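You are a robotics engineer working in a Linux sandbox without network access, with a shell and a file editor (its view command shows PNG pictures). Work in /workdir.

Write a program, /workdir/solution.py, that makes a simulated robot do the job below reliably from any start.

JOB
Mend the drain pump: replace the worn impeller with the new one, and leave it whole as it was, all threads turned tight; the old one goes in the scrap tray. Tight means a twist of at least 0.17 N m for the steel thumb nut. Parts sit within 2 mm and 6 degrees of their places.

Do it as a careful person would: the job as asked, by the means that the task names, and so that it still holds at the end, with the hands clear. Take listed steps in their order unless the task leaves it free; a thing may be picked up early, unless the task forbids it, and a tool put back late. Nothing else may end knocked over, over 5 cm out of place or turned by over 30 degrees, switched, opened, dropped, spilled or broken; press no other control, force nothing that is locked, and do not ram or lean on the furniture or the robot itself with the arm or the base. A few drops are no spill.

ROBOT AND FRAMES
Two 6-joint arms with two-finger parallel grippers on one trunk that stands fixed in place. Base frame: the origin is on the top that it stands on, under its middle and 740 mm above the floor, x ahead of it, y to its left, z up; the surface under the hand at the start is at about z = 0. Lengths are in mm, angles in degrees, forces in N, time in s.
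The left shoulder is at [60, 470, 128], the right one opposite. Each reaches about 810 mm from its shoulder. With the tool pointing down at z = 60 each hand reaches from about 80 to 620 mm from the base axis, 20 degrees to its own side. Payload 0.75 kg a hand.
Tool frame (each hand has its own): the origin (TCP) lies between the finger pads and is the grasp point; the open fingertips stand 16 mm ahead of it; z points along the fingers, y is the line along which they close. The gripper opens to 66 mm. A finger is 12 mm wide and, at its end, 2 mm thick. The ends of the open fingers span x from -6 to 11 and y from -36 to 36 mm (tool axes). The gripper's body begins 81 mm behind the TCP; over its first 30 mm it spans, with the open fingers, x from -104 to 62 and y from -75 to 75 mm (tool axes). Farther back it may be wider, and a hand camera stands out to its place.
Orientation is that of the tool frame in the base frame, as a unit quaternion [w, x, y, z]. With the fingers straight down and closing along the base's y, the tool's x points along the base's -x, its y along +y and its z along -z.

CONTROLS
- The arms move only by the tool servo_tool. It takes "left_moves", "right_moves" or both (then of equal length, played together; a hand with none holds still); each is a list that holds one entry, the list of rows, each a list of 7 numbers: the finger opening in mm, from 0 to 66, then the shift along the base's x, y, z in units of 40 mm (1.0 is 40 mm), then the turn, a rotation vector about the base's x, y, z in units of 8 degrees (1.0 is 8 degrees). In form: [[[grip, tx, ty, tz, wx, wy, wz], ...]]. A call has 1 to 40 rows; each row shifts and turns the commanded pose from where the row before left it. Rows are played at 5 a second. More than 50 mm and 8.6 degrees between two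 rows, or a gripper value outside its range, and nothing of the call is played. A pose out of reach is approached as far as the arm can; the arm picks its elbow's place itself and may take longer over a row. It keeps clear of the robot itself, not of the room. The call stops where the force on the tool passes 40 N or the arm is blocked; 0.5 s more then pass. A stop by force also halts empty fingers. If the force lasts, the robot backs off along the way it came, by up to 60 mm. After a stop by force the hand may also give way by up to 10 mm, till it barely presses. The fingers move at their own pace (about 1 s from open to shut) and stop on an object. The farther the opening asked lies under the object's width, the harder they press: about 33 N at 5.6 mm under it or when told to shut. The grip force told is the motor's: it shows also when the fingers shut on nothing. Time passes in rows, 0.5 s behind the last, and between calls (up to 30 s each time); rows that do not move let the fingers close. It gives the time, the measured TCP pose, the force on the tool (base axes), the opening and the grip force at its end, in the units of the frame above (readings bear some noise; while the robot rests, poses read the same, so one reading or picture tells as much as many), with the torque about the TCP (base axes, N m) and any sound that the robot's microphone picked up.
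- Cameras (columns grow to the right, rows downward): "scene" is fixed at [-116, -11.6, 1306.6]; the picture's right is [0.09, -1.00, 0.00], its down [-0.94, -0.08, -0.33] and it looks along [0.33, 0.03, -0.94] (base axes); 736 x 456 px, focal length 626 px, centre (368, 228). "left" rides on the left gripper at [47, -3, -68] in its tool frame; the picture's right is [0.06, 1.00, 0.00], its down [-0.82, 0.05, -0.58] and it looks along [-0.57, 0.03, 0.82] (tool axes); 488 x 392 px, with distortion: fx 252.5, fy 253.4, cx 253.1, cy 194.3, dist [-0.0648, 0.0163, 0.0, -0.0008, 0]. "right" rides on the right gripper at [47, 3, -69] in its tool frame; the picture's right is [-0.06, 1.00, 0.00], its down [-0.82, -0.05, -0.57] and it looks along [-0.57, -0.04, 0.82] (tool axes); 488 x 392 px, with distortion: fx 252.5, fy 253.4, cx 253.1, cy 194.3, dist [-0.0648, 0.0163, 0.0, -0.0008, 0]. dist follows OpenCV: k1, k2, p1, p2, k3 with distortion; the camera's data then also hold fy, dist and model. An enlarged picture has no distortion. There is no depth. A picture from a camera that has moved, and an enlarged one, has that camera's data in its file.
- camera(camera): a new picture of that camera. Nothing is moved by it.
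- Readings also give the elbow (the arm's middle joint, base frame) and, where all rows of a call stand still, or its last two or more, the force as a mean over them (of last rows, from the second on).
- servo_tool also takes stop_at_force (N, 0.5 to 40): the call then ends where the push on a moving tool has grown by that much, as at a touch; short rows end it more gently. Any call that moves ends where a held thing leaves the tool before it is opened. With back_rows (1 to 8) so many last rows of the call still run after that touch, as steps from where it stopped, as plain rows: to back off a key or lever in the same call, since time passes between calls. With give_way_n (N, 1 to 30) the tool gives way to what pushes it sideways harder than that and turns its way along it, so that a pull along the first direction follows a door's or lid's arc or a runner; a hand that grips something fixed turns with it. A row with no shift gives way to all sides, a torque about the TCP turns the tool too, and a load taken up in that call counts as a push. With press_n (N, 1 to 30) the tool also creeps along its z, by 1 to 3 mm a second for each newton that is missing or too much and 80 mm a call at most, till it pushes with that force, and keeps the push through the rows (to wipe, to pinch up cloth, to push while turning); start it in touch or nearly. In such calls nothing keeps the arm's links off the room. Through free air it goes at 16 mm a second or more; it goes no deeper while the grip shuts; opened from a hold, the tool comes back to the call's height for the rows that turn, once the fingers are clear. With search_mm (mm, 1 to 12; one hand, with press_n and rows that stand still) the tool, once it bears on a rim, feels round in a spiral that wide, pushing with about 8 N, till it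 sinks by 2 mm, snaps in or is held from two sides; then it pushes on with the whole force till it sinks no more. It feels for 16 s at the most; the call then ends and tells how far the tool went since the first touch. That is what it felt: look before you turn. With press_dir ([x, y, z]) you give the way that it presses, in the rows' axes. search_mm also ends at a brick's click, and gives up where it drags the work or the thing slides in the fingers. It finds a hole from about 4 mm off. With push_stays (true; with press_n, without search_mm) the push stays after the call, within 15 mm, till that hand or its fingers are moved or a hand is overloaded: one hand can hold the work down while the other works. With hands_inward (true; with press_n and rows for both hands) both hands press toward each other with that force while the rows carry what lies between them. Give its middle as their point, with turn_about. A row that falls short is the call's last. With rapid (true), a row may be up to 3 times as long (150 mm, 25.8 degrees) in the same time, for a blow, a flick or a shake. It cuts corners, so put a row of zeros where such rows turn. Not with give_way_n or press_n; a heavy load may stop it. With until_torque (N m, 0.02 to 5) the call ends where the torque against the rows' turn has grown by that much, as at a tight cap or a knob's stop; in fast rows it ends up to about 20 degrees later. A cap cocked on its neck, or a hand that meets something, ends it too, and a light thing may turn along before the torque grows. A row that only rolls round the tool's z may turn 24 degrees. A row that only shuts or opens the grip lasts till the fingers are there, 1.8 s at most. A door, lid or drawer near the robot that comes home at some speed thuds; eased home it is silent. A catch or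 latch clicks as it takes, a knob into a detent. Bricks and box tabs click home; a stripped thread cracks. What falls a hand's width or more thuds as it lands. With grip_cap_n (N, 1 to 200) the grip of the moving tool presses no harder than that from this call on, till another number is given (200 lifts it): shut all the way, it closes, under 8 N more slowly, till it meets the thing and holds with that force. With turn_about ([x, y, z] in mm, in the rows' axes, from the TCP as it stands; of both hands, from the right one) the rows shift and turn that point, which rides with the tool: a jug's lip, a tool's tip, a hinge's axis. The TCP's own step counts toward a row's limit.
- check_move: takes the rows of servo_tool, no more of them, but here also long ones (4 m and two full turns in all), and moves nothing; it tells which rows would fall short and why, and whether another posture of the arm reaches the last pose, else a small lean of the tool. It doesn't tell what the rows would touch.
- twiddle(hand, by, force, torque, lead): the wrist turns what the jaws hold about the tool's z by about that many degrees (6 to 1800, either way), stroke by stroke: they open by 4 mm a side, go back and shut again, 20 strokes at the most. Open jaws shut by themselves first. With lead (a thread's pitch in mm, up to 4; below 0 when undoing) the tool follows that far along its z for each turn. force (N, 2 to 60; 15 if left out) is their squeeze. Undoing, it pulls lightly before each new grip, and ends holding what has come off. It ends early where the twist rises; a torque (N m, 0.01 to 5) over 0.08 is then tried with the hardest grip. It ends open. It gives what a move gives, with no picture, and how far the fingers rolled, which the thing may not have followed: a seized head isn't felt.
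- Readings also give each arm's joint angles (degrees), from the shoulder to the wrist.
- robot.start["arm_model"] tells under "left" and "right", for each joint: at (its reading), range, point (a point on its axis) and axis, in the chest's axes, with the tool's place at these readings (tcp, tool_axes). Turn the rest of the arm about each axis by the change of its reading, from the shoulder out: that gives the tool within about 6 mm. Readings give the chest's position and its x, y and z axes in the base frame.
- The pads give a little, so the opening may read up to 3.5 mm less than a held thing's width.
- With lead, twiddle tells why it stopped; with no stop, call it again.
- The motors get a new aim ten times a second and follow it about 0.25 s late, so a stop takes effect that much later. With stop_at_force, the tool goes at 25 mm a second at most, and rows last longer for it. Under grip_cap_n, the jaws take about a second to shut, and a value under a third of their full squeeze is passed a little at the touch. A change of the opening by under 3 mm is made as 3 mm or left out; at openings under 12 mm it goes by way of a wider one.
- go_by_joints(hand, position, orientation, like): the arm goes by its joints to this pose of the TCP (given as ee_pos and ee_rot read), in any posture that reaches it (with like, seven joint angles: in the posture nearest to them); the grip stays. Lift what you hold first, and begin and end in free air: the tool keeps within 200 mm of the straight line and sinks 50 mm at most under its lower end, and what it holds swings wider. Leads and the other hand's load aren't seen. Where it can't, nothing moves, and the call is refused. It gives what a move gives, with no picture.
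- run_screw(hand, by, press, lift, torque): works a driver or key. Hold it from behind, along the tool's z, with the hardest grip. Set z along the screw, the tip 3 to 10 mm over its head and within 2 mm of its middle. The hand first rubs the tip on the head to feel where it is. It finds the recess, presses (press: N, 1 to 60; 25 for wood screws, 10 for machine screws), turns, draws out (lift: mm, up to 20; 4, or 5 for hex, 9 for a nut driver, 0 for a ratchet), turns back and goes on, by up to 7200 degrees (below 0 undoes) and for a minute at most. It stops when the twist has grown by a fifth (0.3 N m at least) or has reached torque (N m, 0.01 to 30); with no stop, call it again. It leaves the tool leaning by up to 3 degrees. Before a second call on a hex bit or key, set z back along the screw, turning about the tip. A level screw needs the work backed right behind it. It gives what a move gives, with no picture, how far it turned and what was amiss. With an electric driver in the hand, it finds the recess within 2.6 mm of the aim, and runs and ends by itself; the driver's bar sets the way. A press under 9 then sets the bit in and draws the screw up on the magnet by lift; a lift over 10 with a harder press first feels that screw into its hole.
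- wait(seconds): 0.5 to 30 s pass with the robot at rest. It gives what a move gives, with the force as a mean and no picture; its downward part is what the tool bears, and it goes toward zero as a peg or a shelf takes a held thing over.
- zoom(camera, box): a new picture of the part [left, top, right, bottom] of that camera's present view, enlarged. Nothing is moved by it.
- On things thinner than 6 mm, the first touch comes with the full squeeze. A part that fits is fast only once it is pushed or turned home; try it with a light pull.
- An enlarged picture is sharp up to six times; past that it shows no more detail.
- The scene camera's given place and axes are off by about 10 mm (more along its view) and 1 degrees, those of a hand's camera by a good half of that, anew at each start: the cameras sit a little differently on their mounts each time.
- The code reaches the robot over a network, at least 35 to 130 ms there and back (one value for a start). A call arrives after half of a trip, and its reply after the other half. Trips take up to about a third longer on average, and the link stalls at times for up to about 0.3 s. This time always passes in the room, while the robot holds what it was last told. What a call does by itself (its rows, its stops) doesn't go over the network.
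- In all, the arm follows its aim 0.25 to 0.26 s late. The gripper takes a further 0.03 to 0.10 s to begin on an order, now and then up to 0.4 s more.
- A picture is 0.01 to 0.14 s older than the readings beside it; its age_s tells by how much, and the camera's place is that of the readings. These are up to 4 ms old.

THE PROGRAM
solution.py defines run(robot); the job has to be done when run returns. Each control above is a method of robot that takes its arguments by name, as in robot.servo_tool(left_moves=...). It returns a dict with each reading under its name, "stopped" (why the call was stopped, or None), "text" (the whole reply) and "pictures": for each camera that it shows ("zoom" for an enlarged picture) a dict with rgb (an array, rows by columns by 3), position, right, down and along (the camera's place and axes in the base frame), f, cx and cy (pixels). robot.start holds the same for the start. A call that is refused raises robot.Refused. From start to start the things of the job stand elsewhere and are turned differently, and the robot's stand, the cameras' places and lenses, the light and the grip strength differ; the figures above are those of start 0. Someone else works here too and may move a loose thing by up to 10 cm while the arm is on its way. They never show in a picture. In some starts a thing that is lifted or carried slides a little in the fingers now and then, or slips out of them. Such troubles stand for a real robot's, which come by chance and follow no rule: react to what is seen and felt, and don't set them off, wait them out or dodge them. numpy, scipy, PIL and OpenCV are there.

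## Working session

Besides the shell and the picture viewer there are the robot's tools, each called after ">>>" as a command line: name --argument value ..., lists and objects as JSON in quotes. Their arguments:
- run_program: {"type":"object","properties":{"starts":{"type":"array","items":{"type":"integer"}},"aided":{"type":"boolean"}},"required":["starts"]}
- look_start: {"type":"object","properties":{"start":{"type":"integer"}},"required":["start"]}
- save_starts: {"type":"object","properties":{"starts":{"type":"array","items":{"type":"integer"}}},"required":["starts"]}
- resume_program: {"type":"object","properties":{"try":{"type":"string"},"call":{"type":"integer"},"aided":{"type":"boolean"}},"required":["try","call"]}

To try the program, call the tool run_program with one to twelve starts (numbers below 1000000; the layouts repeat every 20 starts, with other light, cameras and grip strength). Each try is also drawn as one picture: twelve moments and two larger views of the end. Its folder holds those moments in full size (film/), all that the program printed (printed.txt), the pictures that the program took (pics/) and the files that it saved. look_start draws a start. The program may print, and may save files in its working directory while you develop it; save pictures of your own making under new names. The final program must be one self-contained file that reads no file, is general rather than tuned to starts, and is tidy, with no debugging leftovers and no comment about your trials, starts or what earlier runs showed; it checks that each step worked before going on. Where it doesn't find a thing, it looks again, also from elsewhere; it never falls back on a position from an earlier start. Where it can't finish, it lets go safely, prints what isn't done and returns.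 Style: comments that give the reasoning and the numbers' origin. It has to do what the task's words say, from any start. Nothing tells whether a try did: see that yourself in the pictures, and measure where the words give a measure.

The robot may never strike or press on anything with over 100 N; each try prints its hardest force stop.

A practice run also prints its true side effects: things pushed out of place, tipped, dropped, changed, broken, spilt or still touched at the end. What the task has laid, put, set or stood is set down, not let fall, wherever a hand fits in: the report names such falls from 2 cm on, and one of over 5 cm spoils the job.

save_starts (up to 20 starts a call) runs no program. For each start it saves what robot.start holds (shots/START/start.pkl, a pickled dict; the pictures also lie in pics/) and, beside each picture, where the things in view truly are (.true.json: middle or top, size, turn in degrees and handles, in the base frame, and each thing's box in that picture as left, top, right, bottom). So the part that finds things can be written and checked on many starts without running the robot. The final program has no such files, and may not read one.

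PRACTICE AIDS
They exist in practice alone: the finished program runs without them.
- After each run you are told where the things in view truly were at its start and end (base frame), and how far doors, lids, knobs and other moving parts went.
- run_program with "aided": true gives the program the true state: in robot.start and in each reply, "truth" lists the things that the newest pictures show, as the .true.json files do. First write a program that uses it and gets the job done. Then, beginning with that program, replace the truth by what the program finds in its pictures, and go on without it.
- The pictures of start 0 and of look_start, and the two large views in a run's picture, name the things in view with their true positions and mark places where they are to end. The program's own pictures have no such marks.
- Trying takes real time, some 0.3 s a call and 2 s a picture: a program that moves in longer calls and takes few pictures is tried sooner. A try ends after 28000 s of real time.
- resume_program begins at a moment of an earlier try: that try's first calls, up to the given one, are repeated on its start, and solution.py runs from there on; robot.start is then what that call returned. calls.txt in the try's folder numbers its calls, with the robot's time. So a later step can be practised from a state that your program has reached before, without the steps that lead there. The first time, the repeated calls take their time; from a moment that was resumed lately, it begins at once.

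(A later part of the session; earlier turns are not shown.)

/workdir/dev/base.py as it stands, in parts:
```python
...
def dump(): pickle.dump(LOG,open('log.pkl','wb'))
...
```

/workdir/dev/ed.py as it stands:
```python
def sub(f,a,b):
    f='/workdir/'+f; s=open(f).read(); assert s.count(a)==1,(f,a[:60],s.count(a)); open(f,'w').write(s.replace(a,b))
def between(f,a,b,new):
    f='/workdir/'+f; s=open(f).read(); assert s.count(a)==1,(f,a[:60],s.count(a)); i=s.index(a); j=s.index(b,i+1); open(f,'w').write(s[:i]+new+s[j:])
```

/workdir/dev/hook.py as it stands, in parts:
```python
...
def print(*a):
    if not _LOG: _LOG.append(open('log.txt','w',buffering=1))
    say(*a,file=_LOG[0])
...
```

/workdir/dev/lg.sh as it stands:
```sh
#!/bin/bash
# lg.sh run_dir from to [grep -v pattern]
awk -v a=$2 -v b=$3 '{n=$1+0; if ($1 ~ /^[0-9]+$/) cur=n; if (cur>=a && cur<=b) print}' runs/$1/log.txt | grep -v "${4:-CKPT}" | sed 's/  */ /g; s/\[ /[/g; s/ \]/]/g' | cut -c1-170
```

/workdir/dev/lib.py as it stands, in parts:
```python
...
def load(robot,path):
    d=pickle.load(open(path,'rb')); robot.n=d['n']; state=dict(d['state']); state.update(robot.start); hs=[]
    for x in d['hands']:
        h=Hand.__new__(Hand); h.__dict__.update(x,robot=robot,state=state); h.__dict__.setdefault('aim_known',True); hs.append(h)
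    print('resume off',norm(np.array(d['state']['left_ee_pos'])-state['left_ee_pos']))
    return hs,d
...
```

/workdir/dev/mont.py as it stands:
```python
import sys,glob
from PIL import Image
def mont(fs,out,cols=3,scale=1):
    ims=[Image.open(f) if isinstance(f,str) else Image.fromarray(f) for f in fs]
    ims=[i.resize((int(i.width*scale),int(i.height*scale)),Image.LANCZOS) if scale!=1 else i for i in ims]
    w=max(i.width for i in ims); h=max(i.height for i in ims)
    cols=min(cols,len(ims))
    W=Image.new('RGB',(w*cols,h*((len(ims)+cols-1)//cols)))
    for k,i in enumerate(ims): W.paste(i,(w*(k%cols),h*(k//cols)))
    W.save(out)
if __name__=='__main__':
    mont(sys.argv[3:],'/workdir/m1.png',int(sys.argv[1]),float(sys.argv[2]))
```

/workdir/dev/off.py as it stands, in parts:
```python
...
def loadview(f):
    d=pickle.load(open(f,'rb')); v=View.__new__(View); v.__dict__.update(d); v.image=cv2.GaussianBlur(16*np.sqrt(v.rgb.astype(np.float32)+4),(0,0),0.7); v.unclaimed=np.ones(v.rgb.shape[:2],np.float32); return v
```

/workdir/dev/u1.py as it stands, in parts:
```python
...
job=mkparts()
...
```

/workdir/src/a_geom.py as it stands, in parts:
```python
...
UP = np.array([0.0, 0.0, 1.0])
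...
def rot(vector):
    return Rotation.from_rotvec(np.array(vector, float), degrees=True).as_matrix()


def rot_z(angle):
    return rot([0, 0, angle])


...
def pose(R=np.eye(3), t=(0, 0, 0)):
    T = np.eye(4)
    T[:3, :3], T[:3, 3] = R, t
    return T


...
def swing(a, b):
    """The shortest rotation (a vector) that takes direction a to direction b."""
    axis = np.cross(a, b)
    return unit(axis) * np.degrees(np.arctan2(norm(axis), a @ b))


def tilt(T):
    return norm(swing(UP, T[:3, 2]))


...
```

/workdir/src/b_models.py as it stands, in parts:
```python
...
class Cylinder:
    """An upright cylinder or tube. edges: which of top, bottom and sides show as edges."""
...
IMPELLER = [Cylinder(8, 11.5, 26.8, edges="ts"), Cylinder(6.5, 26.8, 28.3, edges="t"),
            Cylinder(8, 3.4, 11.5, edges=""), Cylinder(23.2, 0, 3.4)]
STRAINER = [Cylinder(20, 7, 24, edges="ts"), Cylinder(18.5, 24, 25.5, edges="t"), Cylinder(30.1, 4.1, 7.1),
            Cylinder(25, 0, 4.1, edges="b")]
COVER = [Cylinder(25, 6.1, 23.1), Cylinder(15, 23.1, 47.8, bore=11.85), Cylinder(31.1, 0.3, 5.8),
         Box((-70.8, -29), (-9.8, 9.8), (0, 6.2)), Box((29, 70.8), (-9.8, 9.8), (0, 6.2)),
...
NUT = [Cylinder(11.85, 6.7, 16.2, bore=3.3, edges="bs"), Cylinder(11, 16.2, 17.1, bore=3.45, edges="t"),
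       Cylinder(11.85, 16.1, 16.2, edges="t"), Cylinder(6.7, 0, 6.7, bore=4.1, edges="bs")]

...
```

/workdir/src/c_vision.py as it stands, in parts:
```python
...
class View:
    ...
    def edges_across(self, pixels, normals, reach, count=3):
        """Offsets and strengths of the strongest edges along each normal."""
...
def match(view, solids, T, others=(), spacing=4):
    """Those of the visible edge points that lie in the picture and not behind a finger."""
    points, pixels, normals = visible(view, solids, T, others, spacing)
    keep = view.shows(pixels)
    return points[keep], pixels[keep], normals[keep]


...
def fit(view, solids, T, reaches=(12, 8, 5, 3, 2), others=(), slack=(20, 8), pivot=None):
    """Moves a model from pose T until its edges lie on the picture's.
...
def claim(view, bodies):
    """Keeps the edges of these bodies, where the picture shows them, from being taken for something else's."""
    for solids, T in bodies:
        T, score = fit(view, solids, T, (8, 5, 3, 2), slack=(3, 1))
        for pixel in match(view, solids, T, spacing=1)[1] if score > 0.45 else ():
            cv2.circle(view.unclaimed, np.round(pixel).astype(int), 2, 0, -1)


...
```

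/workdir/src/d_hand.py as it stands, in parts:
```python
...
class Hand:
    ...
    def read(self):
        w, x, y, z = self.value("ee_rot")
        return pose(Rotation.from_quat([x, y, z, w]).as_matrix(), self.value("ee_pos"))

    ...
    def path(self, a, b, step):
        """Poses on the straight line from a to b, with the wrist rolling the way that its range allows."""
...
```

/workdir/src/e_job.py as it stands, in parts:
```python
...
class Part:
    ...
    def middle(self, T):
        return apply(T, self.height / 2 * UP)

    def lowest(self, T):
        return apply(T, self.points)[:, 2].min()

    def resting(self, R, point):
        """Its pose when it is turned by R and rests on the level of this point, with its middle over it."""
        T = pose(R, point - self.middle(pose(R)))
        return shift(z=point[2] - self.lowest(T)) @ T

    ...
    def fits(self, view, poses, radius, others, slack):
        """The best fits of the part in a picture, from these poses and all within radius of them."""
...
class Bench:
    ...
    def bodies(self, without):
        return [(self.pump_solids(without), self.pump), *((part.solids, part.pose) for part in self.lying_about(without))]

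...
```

View /workdir/m1.png

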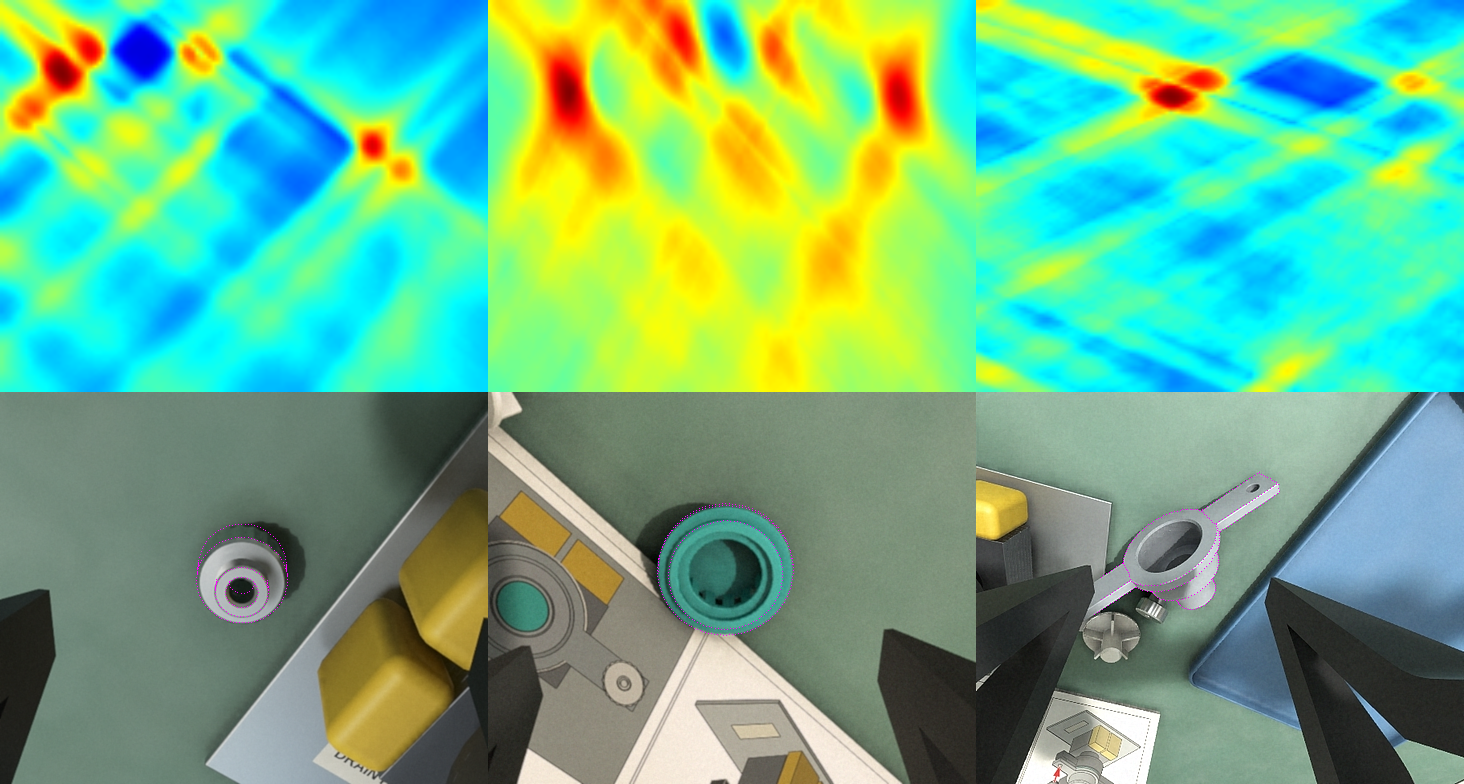

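```bash
cd /workdir && cp -r src old/src6 && python3 - <<'E'
exec(open('dev/ed.py').read())
f='src/b_models.py'
sub(f,'Cylinder(8, 3.4, 11.5, edges=""), Cylinder(23.2, 0, 3.4)]','Cylinder(8, 3.4, 11.5, edges=""), Cylinder(23.2, 0, 3.4, bore=3.4)]')
sub(f,'''Cylinder(18.5, 24, 25.5, edges="t"), Cylinder(30.1, 4.1, 7.1),
            Cylinder(25, 0, 4.1, edges="b")]''','''Cylinder(18.5, 24, 25.5, edges="t"),
            Cylinder(30.1, 4.1, 7.1, bore=16.4), Cylinder(24.9, 0, 4.1, bore=20.9, edges="b")]''')
sub(f,'Cylinder(31.1, 0.3, 5.8),','Cylinder(31.1, 0.3, 5.8, bore=22),')
sub(f,'''Cylinder(11.85, 16.1, 16.2, edges="t"), Cylinder(6.7, 0, 6.7, bore=4.1, edges="bs")]''','''Cylinder(11.85, 16.1, 16.2, edges="t"), Cylinder(11.1, 5.8, 6.7, edges="b"),
       Cylinder(6.8, 0, 5.8, bore=4.1, edges="bs"), Cylinder(3.5, 1.2, 1.3, edges="b")]''')
E
cat > dev/u2.py <<'E'
__name__='x'
exec(open('/workdir/dev/u1.py').read())
from multiprocessing import Pool
job.new.colour=job.new.colour
def supports(view,solids,T,others):
    pts,pixels,normals=match(view,solids,T,others,1.5)
    if len(pts)<12: return np.zeros(4)
    off,st=view.edges_across(pixels,normals,1.2,1); off,st=off[:,0],st[:,0]
    mm=norm(T[:3,3]-view.pose[:3,3])/view.f
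    hit=st>0; w=st/(st+8)
    cells={}
    for c,x in zip(map(tuple,np.round((pixels+off[:,None]*normals)/3)),w): cells[c]=max(cells.get(c,0),x)
    allc=len(set(map(tuple,np.round(pixels/3))))
    return np.array([1.5*(hit.sum()-.5*len(hit)),1.5*(w.sum()-.3*len(w)),3*(sum(cells.values())-.25*allc),hit.mean()/mm])*mm
def cands(view,part,point,radius,others):
    out=[]
    for tip in (0,25,*part.lying):
        poses=[part.resting(rot_z(yaw)@rot([tip,0,0]),point) for yaw in range(0,360,20 if tip%180 else 360)]
        for T,s in part.fits(view,poses,radius,others,(8,8,3,8,8,10)):
            if s>.5 and part.lowest(T)>-5 and not any(norm(T-U)<1 for U in out): out.append(T)
    return out
def one(key):
    d,k=key; vs=[loadview(f'{d}/f/{k}_100_{r}.pkl') for r in (-70,70)]
    v=vs[0]; part=job.parts[k]; job.pump=v.pump
    for p,f in zip(job.parts,v.fitted): p.fitted=f and p is not part; p.pose=None
    others=job.bodies(part); c=np.array(v.truth['centre'],float)*[1,1,0]+[4,-3,0]
    for v in vs: claim(v,others)
    res=[]
    for a,b in (vs,vs[::-1]):
        for T in cands(a,part,c,15,others):
            U,s=fit(b,part.solids,T,(14,8,5,3,2),others,(2,2),part.height/2*UP)
            res.append((tilt(T),tilt(U),norm(part.middle(T)-part.middle(U)),norm(swing(T[:3,2],U[:3,2])),part.lowest(U),supports(a,part.solids,T,others),supports(b,part.solids,U,others)))
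    return key,v.truth['tilt'],res
keys=[(d,k) for d in sorted(glob.glob('runs/034*')) for k in range(6) if os.path.exists(f'{d}/f/{k}_100_70.pkl')]
with Pool(8) as p: out=p.map(one,keys)
pickle.dump(out,open('/tmp/u2.pkl','wb'))
E
nproc; time python3 dev/u2.py && cat > dev/u3.py <<'E'
import pickle,numpy as np
for key,true,res in pickle.load(open('/tmp/u2.pkl','rb')):
    line='%-8s %d %3d'%(key[0][9:],key[1],true)
    good=[r for r in res if abs(r[0]-true)<10 and abs(r[1]-true)<10]; bad=[r for r in res if abs(r[1]-true)>=18]
    for m in range(3):
        e=lambda r:r[5][m]+r[6][m]
        g=max(good,key=e,default=None); b=max(bad,key=e,default=None)
        line+=' | %4.0f %4.0f'%(e(g) if g else -99,e(b) if b else -99)
    if g: line+='  good d%.1f a%.1f z%.1f s%.2f %.2f'%(*g[2:5],g[5][3],g[6][3])
    if b: line+='  bad %d d%.1f a%.1f z%.1f s%.2f %.2f'%(b[1],*b[2:5],b[5][3],b[6][3])
    print(line)
E
python3 dev/u3.py
```

```text
2Traceback (most recent call last):
  File "/workdir/dev/u2.py", line 35, in <module>
    with Pool(8) as p: out=p.map(one,keys)
                           ~~~~~^^^^^^^^^^
    return self._map_async(func, iterable, mapstar, chunksize).get()
           ~~~~~~~~~~~~~~~~~~~~~~~~~~~~~~~~~~~~~~~~~~~~~~~~~~~~~~~^^
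    raise self._value
    put(task)
    ~~~^^^^^^
    self._send_bytes(_ForkingPickler.dumps(obj))
                     ~~~~~~~~~~~~~~~~~~~~~^^^^^
    cls(buf, protocol).dump(obj)
    ~~~~~~~~~~~~~~~~~~~~~~~^^^^^
_pickle.PicklingError: Can't pickle <function one at 0x7fd5cf347600>: import of module 'x' failed

real	0m0.643s
user	0m0.688s
sys	0m0.108s
python3.13: can't open file '/workdir/dev/u3.py': [Errno 2] No such file or directory
```

```bash
cd /workdir && sed -i 's/^with Pool(8) as p: out=p.map(one,keys)/out=[one(k) for k in keys]/' dev/u2.py && time python3 dev/u2.py; cat > dev/u3.py <<'E'
import pickle,numpy as np
for key,true,res in pickle.load(open('/tmp/u2.pkl','rb')):
    line='%-8s %d %3d'%(key[0][9:],key[1],true)
    good=[r for r in res if abs(r[0]-true)<10 and abs(r[1]-true)<10]; bad=[r for r in res if abs(r[1]-true)>=18]
    for m in range(3):
        e=lambda r:r[5][m]+r[6][m]
        g=max(good,key=e,default=None); b=max(bad,key=e,default=None)
        line+=' | %4.0f %4.0f'%(e(g) if g else -99,e(b) if b else -99)
    if g: line+='  good d%.1f a%.1f z%.1f s%.2f %.2f'%(*g[2:5],g[5][3],g[6][3])
    if b: line+='  bad %d d%.1f a%.1f z%.1f s%.2f %.2f'%(b[1],*b[2:5],b[5][3],b[6][3])
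    print(line)
E
python3 dev/u3.py
```

```text
start14  0 180 |  251   61 |  203   54 |  207   86  good d0.9 a3.2 z0.5 s0.96 0.91  bad 1 d3.1 a0.6 z-1.8 s0.78 0.48
start14  1 180 |  258   96 |  224   82 |  226  106  good d0.6 a2.5 z0.1 s0.97 0.94  bad 1 d2.9 a1.6 z-1.0 s0.86 0.55
start14  5   0 |  242   25 |  241   65 |  216   78  good d2.9 a0.1 z4.1 s0.82 0.82  bad 18 d4.0 a0.5 z0.5 s0.57 0.49
start16  0  90 |  233   96 |  187   56 |  183   78  good d2.4 a0.4 z0.6 s0.96 0.90  bad 10 d1.7 a0.3 z-3.1 s0.64 0.73
start16  1 180 |  259  192 |  223  147 |  226  180  good d1.2 a2.1 z-0.3 s0.95 0.95  bad 1 d3.4 a1.4 z-4.5 s0.93 0.89
start16  2   0 | 1038  335 | 1035  224 | 1106  384  good d0.3 a0.3 z0.2 s0.98 0.98  bad 22 d1.2 a2.2 z-0.8 s0.63 0.68
start16  5 128 |  135   22 |  138   48 |  162   73  good d4.4 a1.0 z2.2 s0.78 0.82  bad 168 d1.8 a0.3 z0.9 s0.77 0.29
start17  0  50 |  248  106 |  204   70 |  191   83  good d2.8 a0.2 z-1.0 s0.96 0.96  bad 27 d2.5 a1.2 z-0.8 s0.78 0.66
start17  1 180 |  251  175 |  204  123 |  219  156  good d1.2 a1.9 z-0.0 s0.94 0.93  bad 1 d3.6 a0.5 z-3.7 s0.89 0.86
start17  2 109 |  740  125 |  692   71 |  727  221  good d0.7 a0.4 z-0.0 s0.96 0.92  bad 134 d4.9 a0.9 z-2.9 s0.65 0.52
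start17  3   0 |  562   50 |  541   49 |  460  105  good d2.2 a0.4 z0.3 s0.99 0.95  bad 21 d1.6 a0.6 z1.9 s0.70 0.37
start17  4   0 |  350   91 |  336   92 |  303  121  good d2.6 a0.5 z3.1 s0.91 0.97  bad 22 d3.7 a2.3 z-0.3 s0.65 0.60
start17  5  11 |  266  102 |  295   91 |  244  125  good d2.5 a0.9 z1.3 s0.87 0.85  bad 126 d0.8 a3.4 z-0.6 s0.82 0.59
start19  0  50 |  199    5 |  137    6 |  136   31  good d1.9 a0.6 z-3.6 s0.86 0.90  bad 14 d0.7 a0.4 z-2.6 s0.65 0.38
start19  1 180 |  261   56 |  214   47 |  230   87  good d1.1 a2.7 z-1.2 s0.97 0.94  bad 2 d1.8 a1.6 z-1.1 s0.82 0.43
start19  2   0 | 1105  580 | 1024  491 | 1004  611  good d0.5 a0.2 z-0.3 s0.99 0.97  bad 22 d1.9 a0.3 z-5.9 s0.82 0.67
start19  3 173 |  265   99 |  266  116 |  334  147  good d0.6 a0.6 z-3.0 s0.95 0.43  bad 22 d1.2 a1.6 z2.0 s0.77 0.39
start19  4 128 |  234   50 |  151   24 |  163   55  good d3.0 a1.9 z-2.1 s0.91 0.92  bad 164 d1.4 a0.1 z-0.9 s0.88 0.33
start19  5   0 |  283   73 |  294   89 |  254  111  good d3.4 a0.1 z3.9 s0.91 0.86  bad 29 d1.7 a1.4 z-3.1 s0.80 0.40
start2   5   0 |  238  129 |  228  102 |  236  133  good d4.3 a1.5 z7.0 s0.77 0.88  bad 18 d4.3 a1.5 z-0.6 s0.77 0.60
start4   0  50 |  193   12 |  122    5 |  138   31  good d1.8 a0.6 z-0.7 s0.82 0.95  bad 25 d1.9 a0.5 z-0.3 s0.63 0.38
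start4   1  50 |  205   16 |  127    1 |  137   28  good d1.7 a0.4 z-1.0 s0.86 0.95  bad 25 d1.2 a0.5 z-0.6 s0.71 0.39
start4   5 128 |  243  -99 |  247  -99 |  242  -99  good d1.7 a1.2 z1.0 s0.97 0.88
start6   0  50 |  243   90 |  187   66 |  174   59  good d0.7 a0.2 z-0.1 s0.95 0.96  bad 22 d2.1 a1.9 z1.0 s0.73 0.65
start6   1 180 |  252  111 |  231   97 |  242  122  good d0.4 a2.7 z-0.3 s0.92 0.96  bad 1 d4.1 a1.2 z-4.7 s0.87 0.61
start6   2   0 | 1039  366 |  970  312 | 1008  417  good d0.5 a0.7 z-0.5 s0.98 0.97  bad 22 d3.3 a1.1 z-4.1 s0.74 0.59
start6   3 180 |  634  342 |  547  271 |  606  292  good d2.4 a0.4 z-3.6 s0.94 0.97  bad 19 d1.6 a0.8 z0.9 s0.88 0.69
start6   4   0 |  340   62 |  271   59 |  264   97  good d1.3 a0.2 z0.9 s0.94 0.97  bad 18 d4.8 a0.8 z1.8 s0.62 0.54
start6   5 131 |  247   13 |  219   11 |  235   53  good d2.8 a1.7 z0.2 s0.94 0.92  bad 176 d1.3 a0.5 z-0.2 s0.69 0.37
start8   0  50 |  215  -99 |  152  -99 |  156  -99  good d0.7 a0.6 z-0.9 s0.92 0.89
start8   1  50 |  226  -99 |  165  -99 |  161  -99  good d1.5 a0.7 z-1.3 s0.93 0.90
start8   5 128 |  261  -99 |  239  -99 |  255  -99  good d1.1 a1.0 z-1.8 s0.90 0.98
real	1m47.652s
user	1m44.749s
sys	0m1.617s
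```

```bash
cd /workdir && dev/lg.sh 033_start12 505 600 'CKPT\|stops so far: [0-9]*, the hardest at [0-9.]* N$' | cut -c1-220 | head -30; ls runs/033_start12/film; grep -n 'meet the robot' runs/03*/log.txt | cut -c1-200
```

```text
505 755 tray [330. -262. 0.] 0.98
505 755 tray [296.03 -299.36 0.] 0.0
505 755 tray [334. -268. 0.] 0.78
505 755 tray [334. -268. 0.] 0.89
505 TRUE new 191 144 14 124 0 | strainer 243 49 95 -155 0 | cover 243 49 113 -155 0 | nut 381 104 102 60 56 | nut 189 24 103 -155 0
505 755 plan [330. -262. 0.] ['left', 'left', 'left', 'left', 'left', 'left']
507 760 pump 0.9 [1.1 -0.7 0.63] [-0.16 0.01 0.06]
507 760 fitted thumb nut 0.34 [0.04 -0.03 1.03] 0.11
510 TRUE new 191 144 14 124 0 | strainer 243 49 95 -155 0 | cover 243 49 113 -155 0 | nut 381 104 102 60 56 | nut 189 24 103 -155 0
510 762 seek thumb nut [355.23 50.7 0.] [354.38 49.77 9.37] 0.53 178.43 [(2, 28), (51, 13), (92, 12), (178, 32)]
512 TRUE new 191 144 14 124 0 | strainer 243 49 95 -155 0 | cover 243 49 113 -155 0 | nut 381 104 102 60 56 | nut 189 24 103 -155 0
512 766 seek thumb nut [354.38 49.77 0.53] [354.34 51.44 11.03] 1.82 176.48 [(3, 55), (3, 46), (176, 66)]
512 766 grasp left 0 -147 23 -102.06 30.84
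514 772 loose thumb nut 0.81 [355.22 49.59 18.87] [0.82 -1.32 -0.7] 178.37
519 776 trim 4 [0.17 -1.12 3.85] [-0.3 -0.72 0.48]
520 776 loose thumb nut 0.79 [355.65 50.15 19.18] [0.42 0.56 0.31] 179.56
522 779 trim 1 [0.58 1.36 -2.06] [0.42 0.37 -0.18]
525 782 held 0.79 [-0.57 -0.22 11.09] [9.25 -149.13 0.]
525 TRUE new 191 144 14 124 0 | strainer 243 49 95 -155 0 | cover 243 49 113 -155 0 | nut 349 51 25 -112 179 | nut 189 24 103 -155 0
525 782 spot [352. 336. 21.1] 180 50 149.41 104.37
527 790 held 0.77 [-0.04 0.02 11.2] [8.69 -148.97 0.]
530 792 trim 2 [-3.38 -2.33 -3.16] [1.14 1.75 -0.03]
530 792 down 14.76 [1. 0.6 1.1]
531 794 down 1.08 [-2.7 1.2 8.9]
535 TRUE new 191 144 14 124 0 | strainer 243 49 95 -155 0 | cover 243 49 113 -155 0 | nut 352 336 13 40 180 | nut 189 24 103 -155 0
535 800 seek thumb nut [356.05 336.91 4.] [354.35 337.46 12.38] 3.76 179.62 [(1, 32), (1, 31), (1, 30), (25, 18), (24, 24), (25, 25), (180, 34), (180, 37)]
535 800 grasp left 0 140 23 48.15 40.22
537 808 loose thumb nut 0.86 [355.33 336.35 21.66] [0.93 -1.14 0.73] 178.33
542 813 trim 4 [0.12 0.73 -2.13] [-0.53 -0.23 -0.75]
543 813 loose thumb nut 0.77 [355.39 337.99 22.48] [0.06 1.64 0.82] 179.32
00_0s.png
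01_40s.png
02_70s.png
03_109s.png
04_170s.png
05_237s.png
06_301s.png
07_414s.png
08_580s.png
09_766s.png
10_851s.png
11_944s.png
runs/032_start15/log.txt:187:   [309 servo_tool] right hand out of reach, approached as far as the arm can: row 16 (row 16: the arm would meet the robot's body; short by 24.0 mm and 4.0 degrees)
```

```bash
cd /workdir/runs/033_start12; ls v | tail -8 | tr '\n' ' '; python3 /workdir/dev/mont.py 3 1 v/0510_seek.jpg v/0514_loose.jpg $(ls v/*loose.jpg | tail -1) $(ls film/* | tail -1)
```

```text
0604_held.jpg 0604_held.pkl 0607_held.jpg 0607_held.pkl 0618_seek.jpg 0618_seek.pkl 0620_loose.jpg 0620_loose.pkl 
```

View /workdir/m1.png

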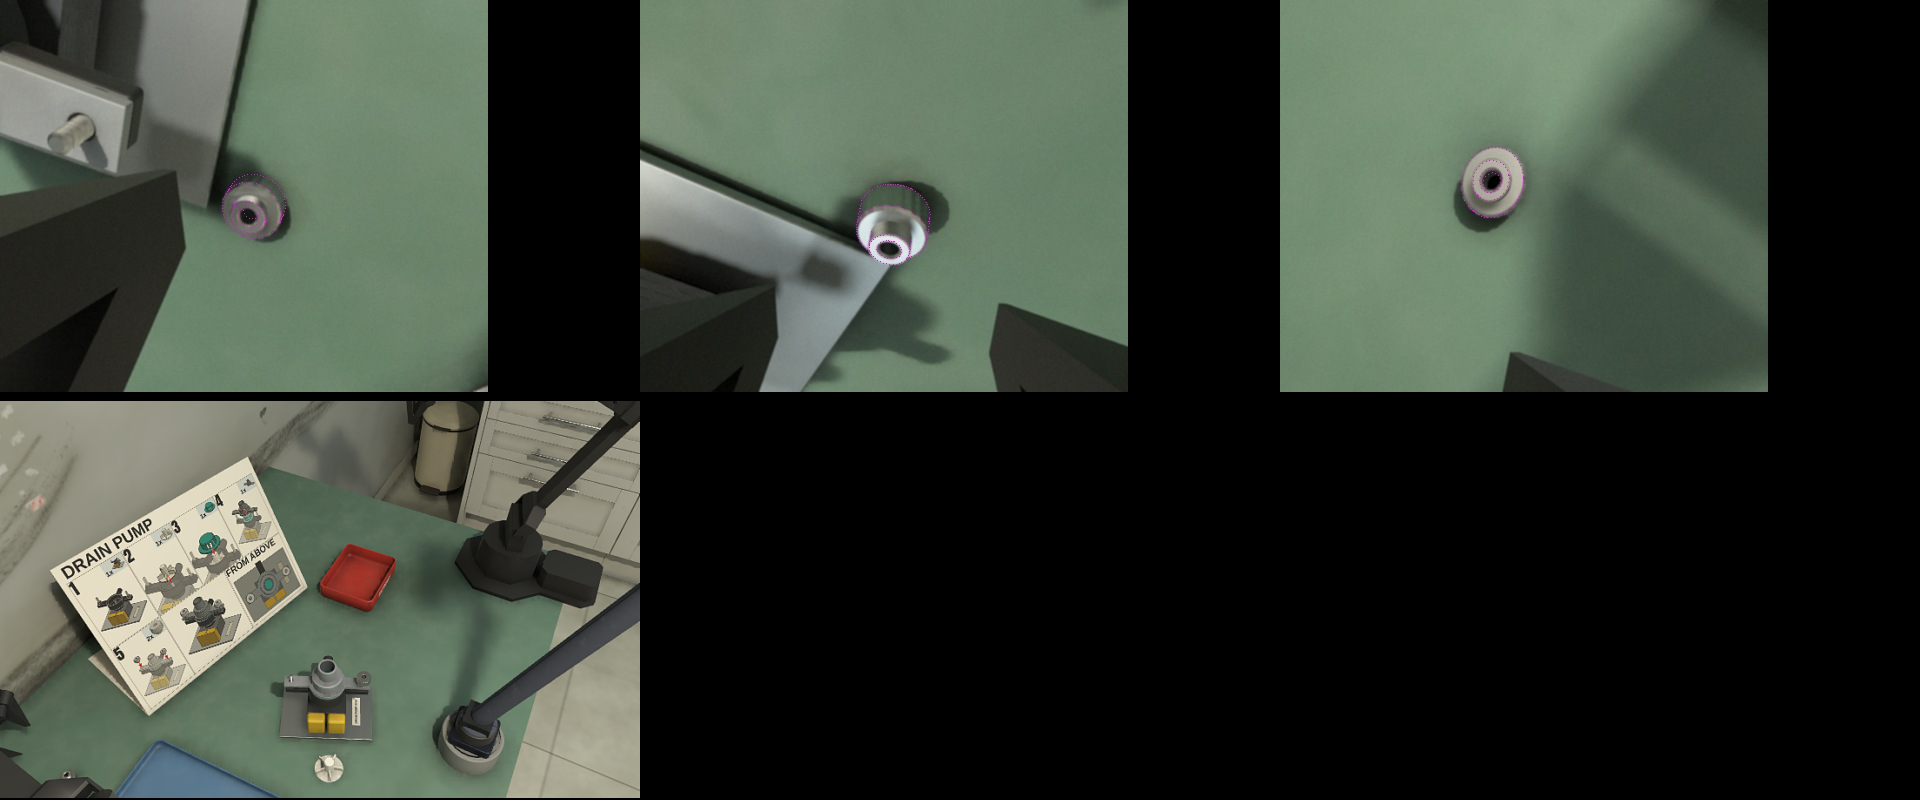

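```bash
cd /workdir && dev/lg.sh 033_start12 190 212 'CKPT\|stops so far: [0-9]*, the hardest at [0-9.]* N$\|TRUE' | cut -c1-220 | head -20;  dev/lg.sh 033_start12 615 700 'CKPT\|stops so far: [0-9]*, the hardest at [0-9.]* N$\|TRUE\|File\|\^\|~' | cut -c1-220 | head -20; cd runs/033_start12; python3 /workdir/dev/mont.py 3 1 v/0193_seek.jpg v/0195_loose.jpg v/0197_loose.jpg
```

```text
191 301 seek new impeller [41.17 89.8 0.] [40.02 96.51 13.22] -0.75 126.76 [(127, 76), (131, 36)]
193 304 seek new impeller [40.02 96.51 0.] [40.66 95.97 12.45] -1.55 126.97 [(127, 92)]
193 304 grasp left 40 -98 15 -79.0 35.19
195 308 loose new impeller 0.78 [40.56 84.61 22.64] [1.39 -0.16 1.68] 128.04
197 310 loose new impeller 0.63 [39.99 83.85 21.26] [-0.56 -0.76 -1.38] 127.61
 [199 servo_tool] stops so far: 1, the hardest at 45 N | stopped in row 1 (left hand): the force on the tool passed its limit at 45 N (the readings are from after the sto
 [202 servo_tool] stops so far: 2, the hardest at 45 N | stopped in row 1 (left hand): the force on the tool passed its limit at 41 N (the readings are from after the sto
204 317 trim 5 [-3.25 -0.65 -5.33] [1.06 -0.85 -0.36]
207 319 held 0.57 [-3.82 -0.09 8.85] [3.76 -111.97 0.]
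207 319 spot [384.77 122.81 17.71] 50 50 96.8 68.75
210 329 held 0.5 [-4. -0.2 9.06] [6.33 -111.28 0.]
211 330 down 10.64 [0.3 0.8 2.]
212 332 down 2.49 [-1.1 1.4 6.8]
618 937 seek thumb nut [562.2 353.83 0.] [562.22 353.02 7.85] -0.89 179.0 [(2, 34), (31, 19), (179, 46)]
618 937 grasp left 0 147 23 43.73 32.33
620 942 loose thumb nut 0.79 [566.51 350.65 15.6] [4.43 -2.4 -0.8] 175.43
Traceback (most recent call last):
```

View /workdir/m1.png

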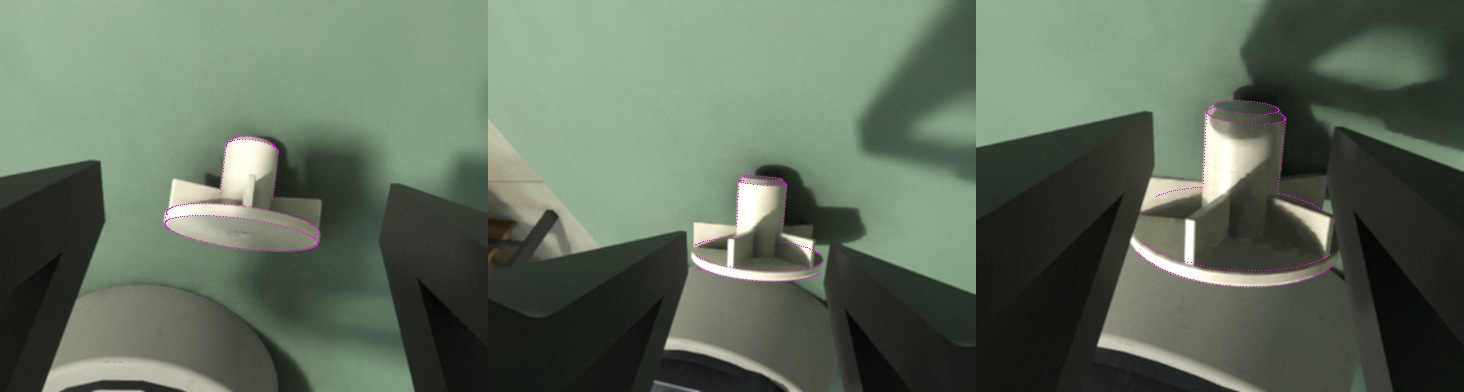

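```bash
cd /workdir && grep -n 'stretched' runs/033_start12/log.txt runs/03[0-2]*/log.txt | cut -c1-230; tail -12 runs/033_start12/calls.txt | cut -c1-200; grep -A3 '^620 ' runs/033_start12/log.txt | cut -c1-200; tail -3 runs/033_start12/log.txt | cut -c1-300
```

```text
runs/033_start12/log.txt:711:   [619 servo_tool] left hand out of reach, approached as far as the arm can: row 11 (row 11: the arm is stretched; short by 5.0 mm and 3.0 degrees) | stops so far: 2, the hardest at 45 N
runs/032_start17/log.txt:80:   [130 servo_tool] right hand out of reach, approached as far as the arm can: row 1 (row 1: the arm is stretched; short by 3.0 mm and 0.0 degrees)
runs/032_start17/log.txt:85:   [136 servo_tool] right hand out of reach, approached as far as the arm can: row 7 (row 7: the arm is stretched; short by 3.0 mm and 4.0 degrees)
runs/032_start17/log.txt:94:   [147 servo_tool] right hand out of reach, approached as far as the arm can: row 1 (row 1: the arm is stretched; short by 7.0 mm and 0.0 degrees)
runs/032_start17/log.txt:95:   [148 servo_tool] right hand out of reach, approached as far as the arm can: row 1 (row 1: the arm is stretched; short by 4.0 mm and 0.0 degrees)
runs/032_start17/log.txt:96:   [150 servo_tool] right hand out of reach, approached as far as the arm can: row 1 (row 1: the arm is stretched; short by 4.0 mm and 0.0 degrees)
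runs/032_start17/log.txt:98:   [154 servo_tool] right hand out of reach, approached as far as the arm can: row 14 (row 14: the arm is stretched; short by 3.0 mm and 12.0 degrees)
610 925.6 s servo_tool
611 926.4 s servo_tool
612 927.4 s servo_tool
613 928.2 s servo_tool
614 929.0 s servo_tool
615 930.2 s servo_tool
616 931.8 s servo_tool
617 937.2 s servo_tool
618 937.3 s zoom
619 942.2 s servo_tool
620 942.3 s zoom
621 943.5 s servo_tool
620 942 loose thumb nut 0.79 [566.51 350.65  15.6 ] [ 4.43 -2.4  -0.8 ] 175.43
   [621 servo_tool] stops so far: 2, the hardest at 45 N
Traceback (most recent call last):
  File "solution.py", line 1795, in run
Refused: row 1 steps farther than a row can; nothing moved
```

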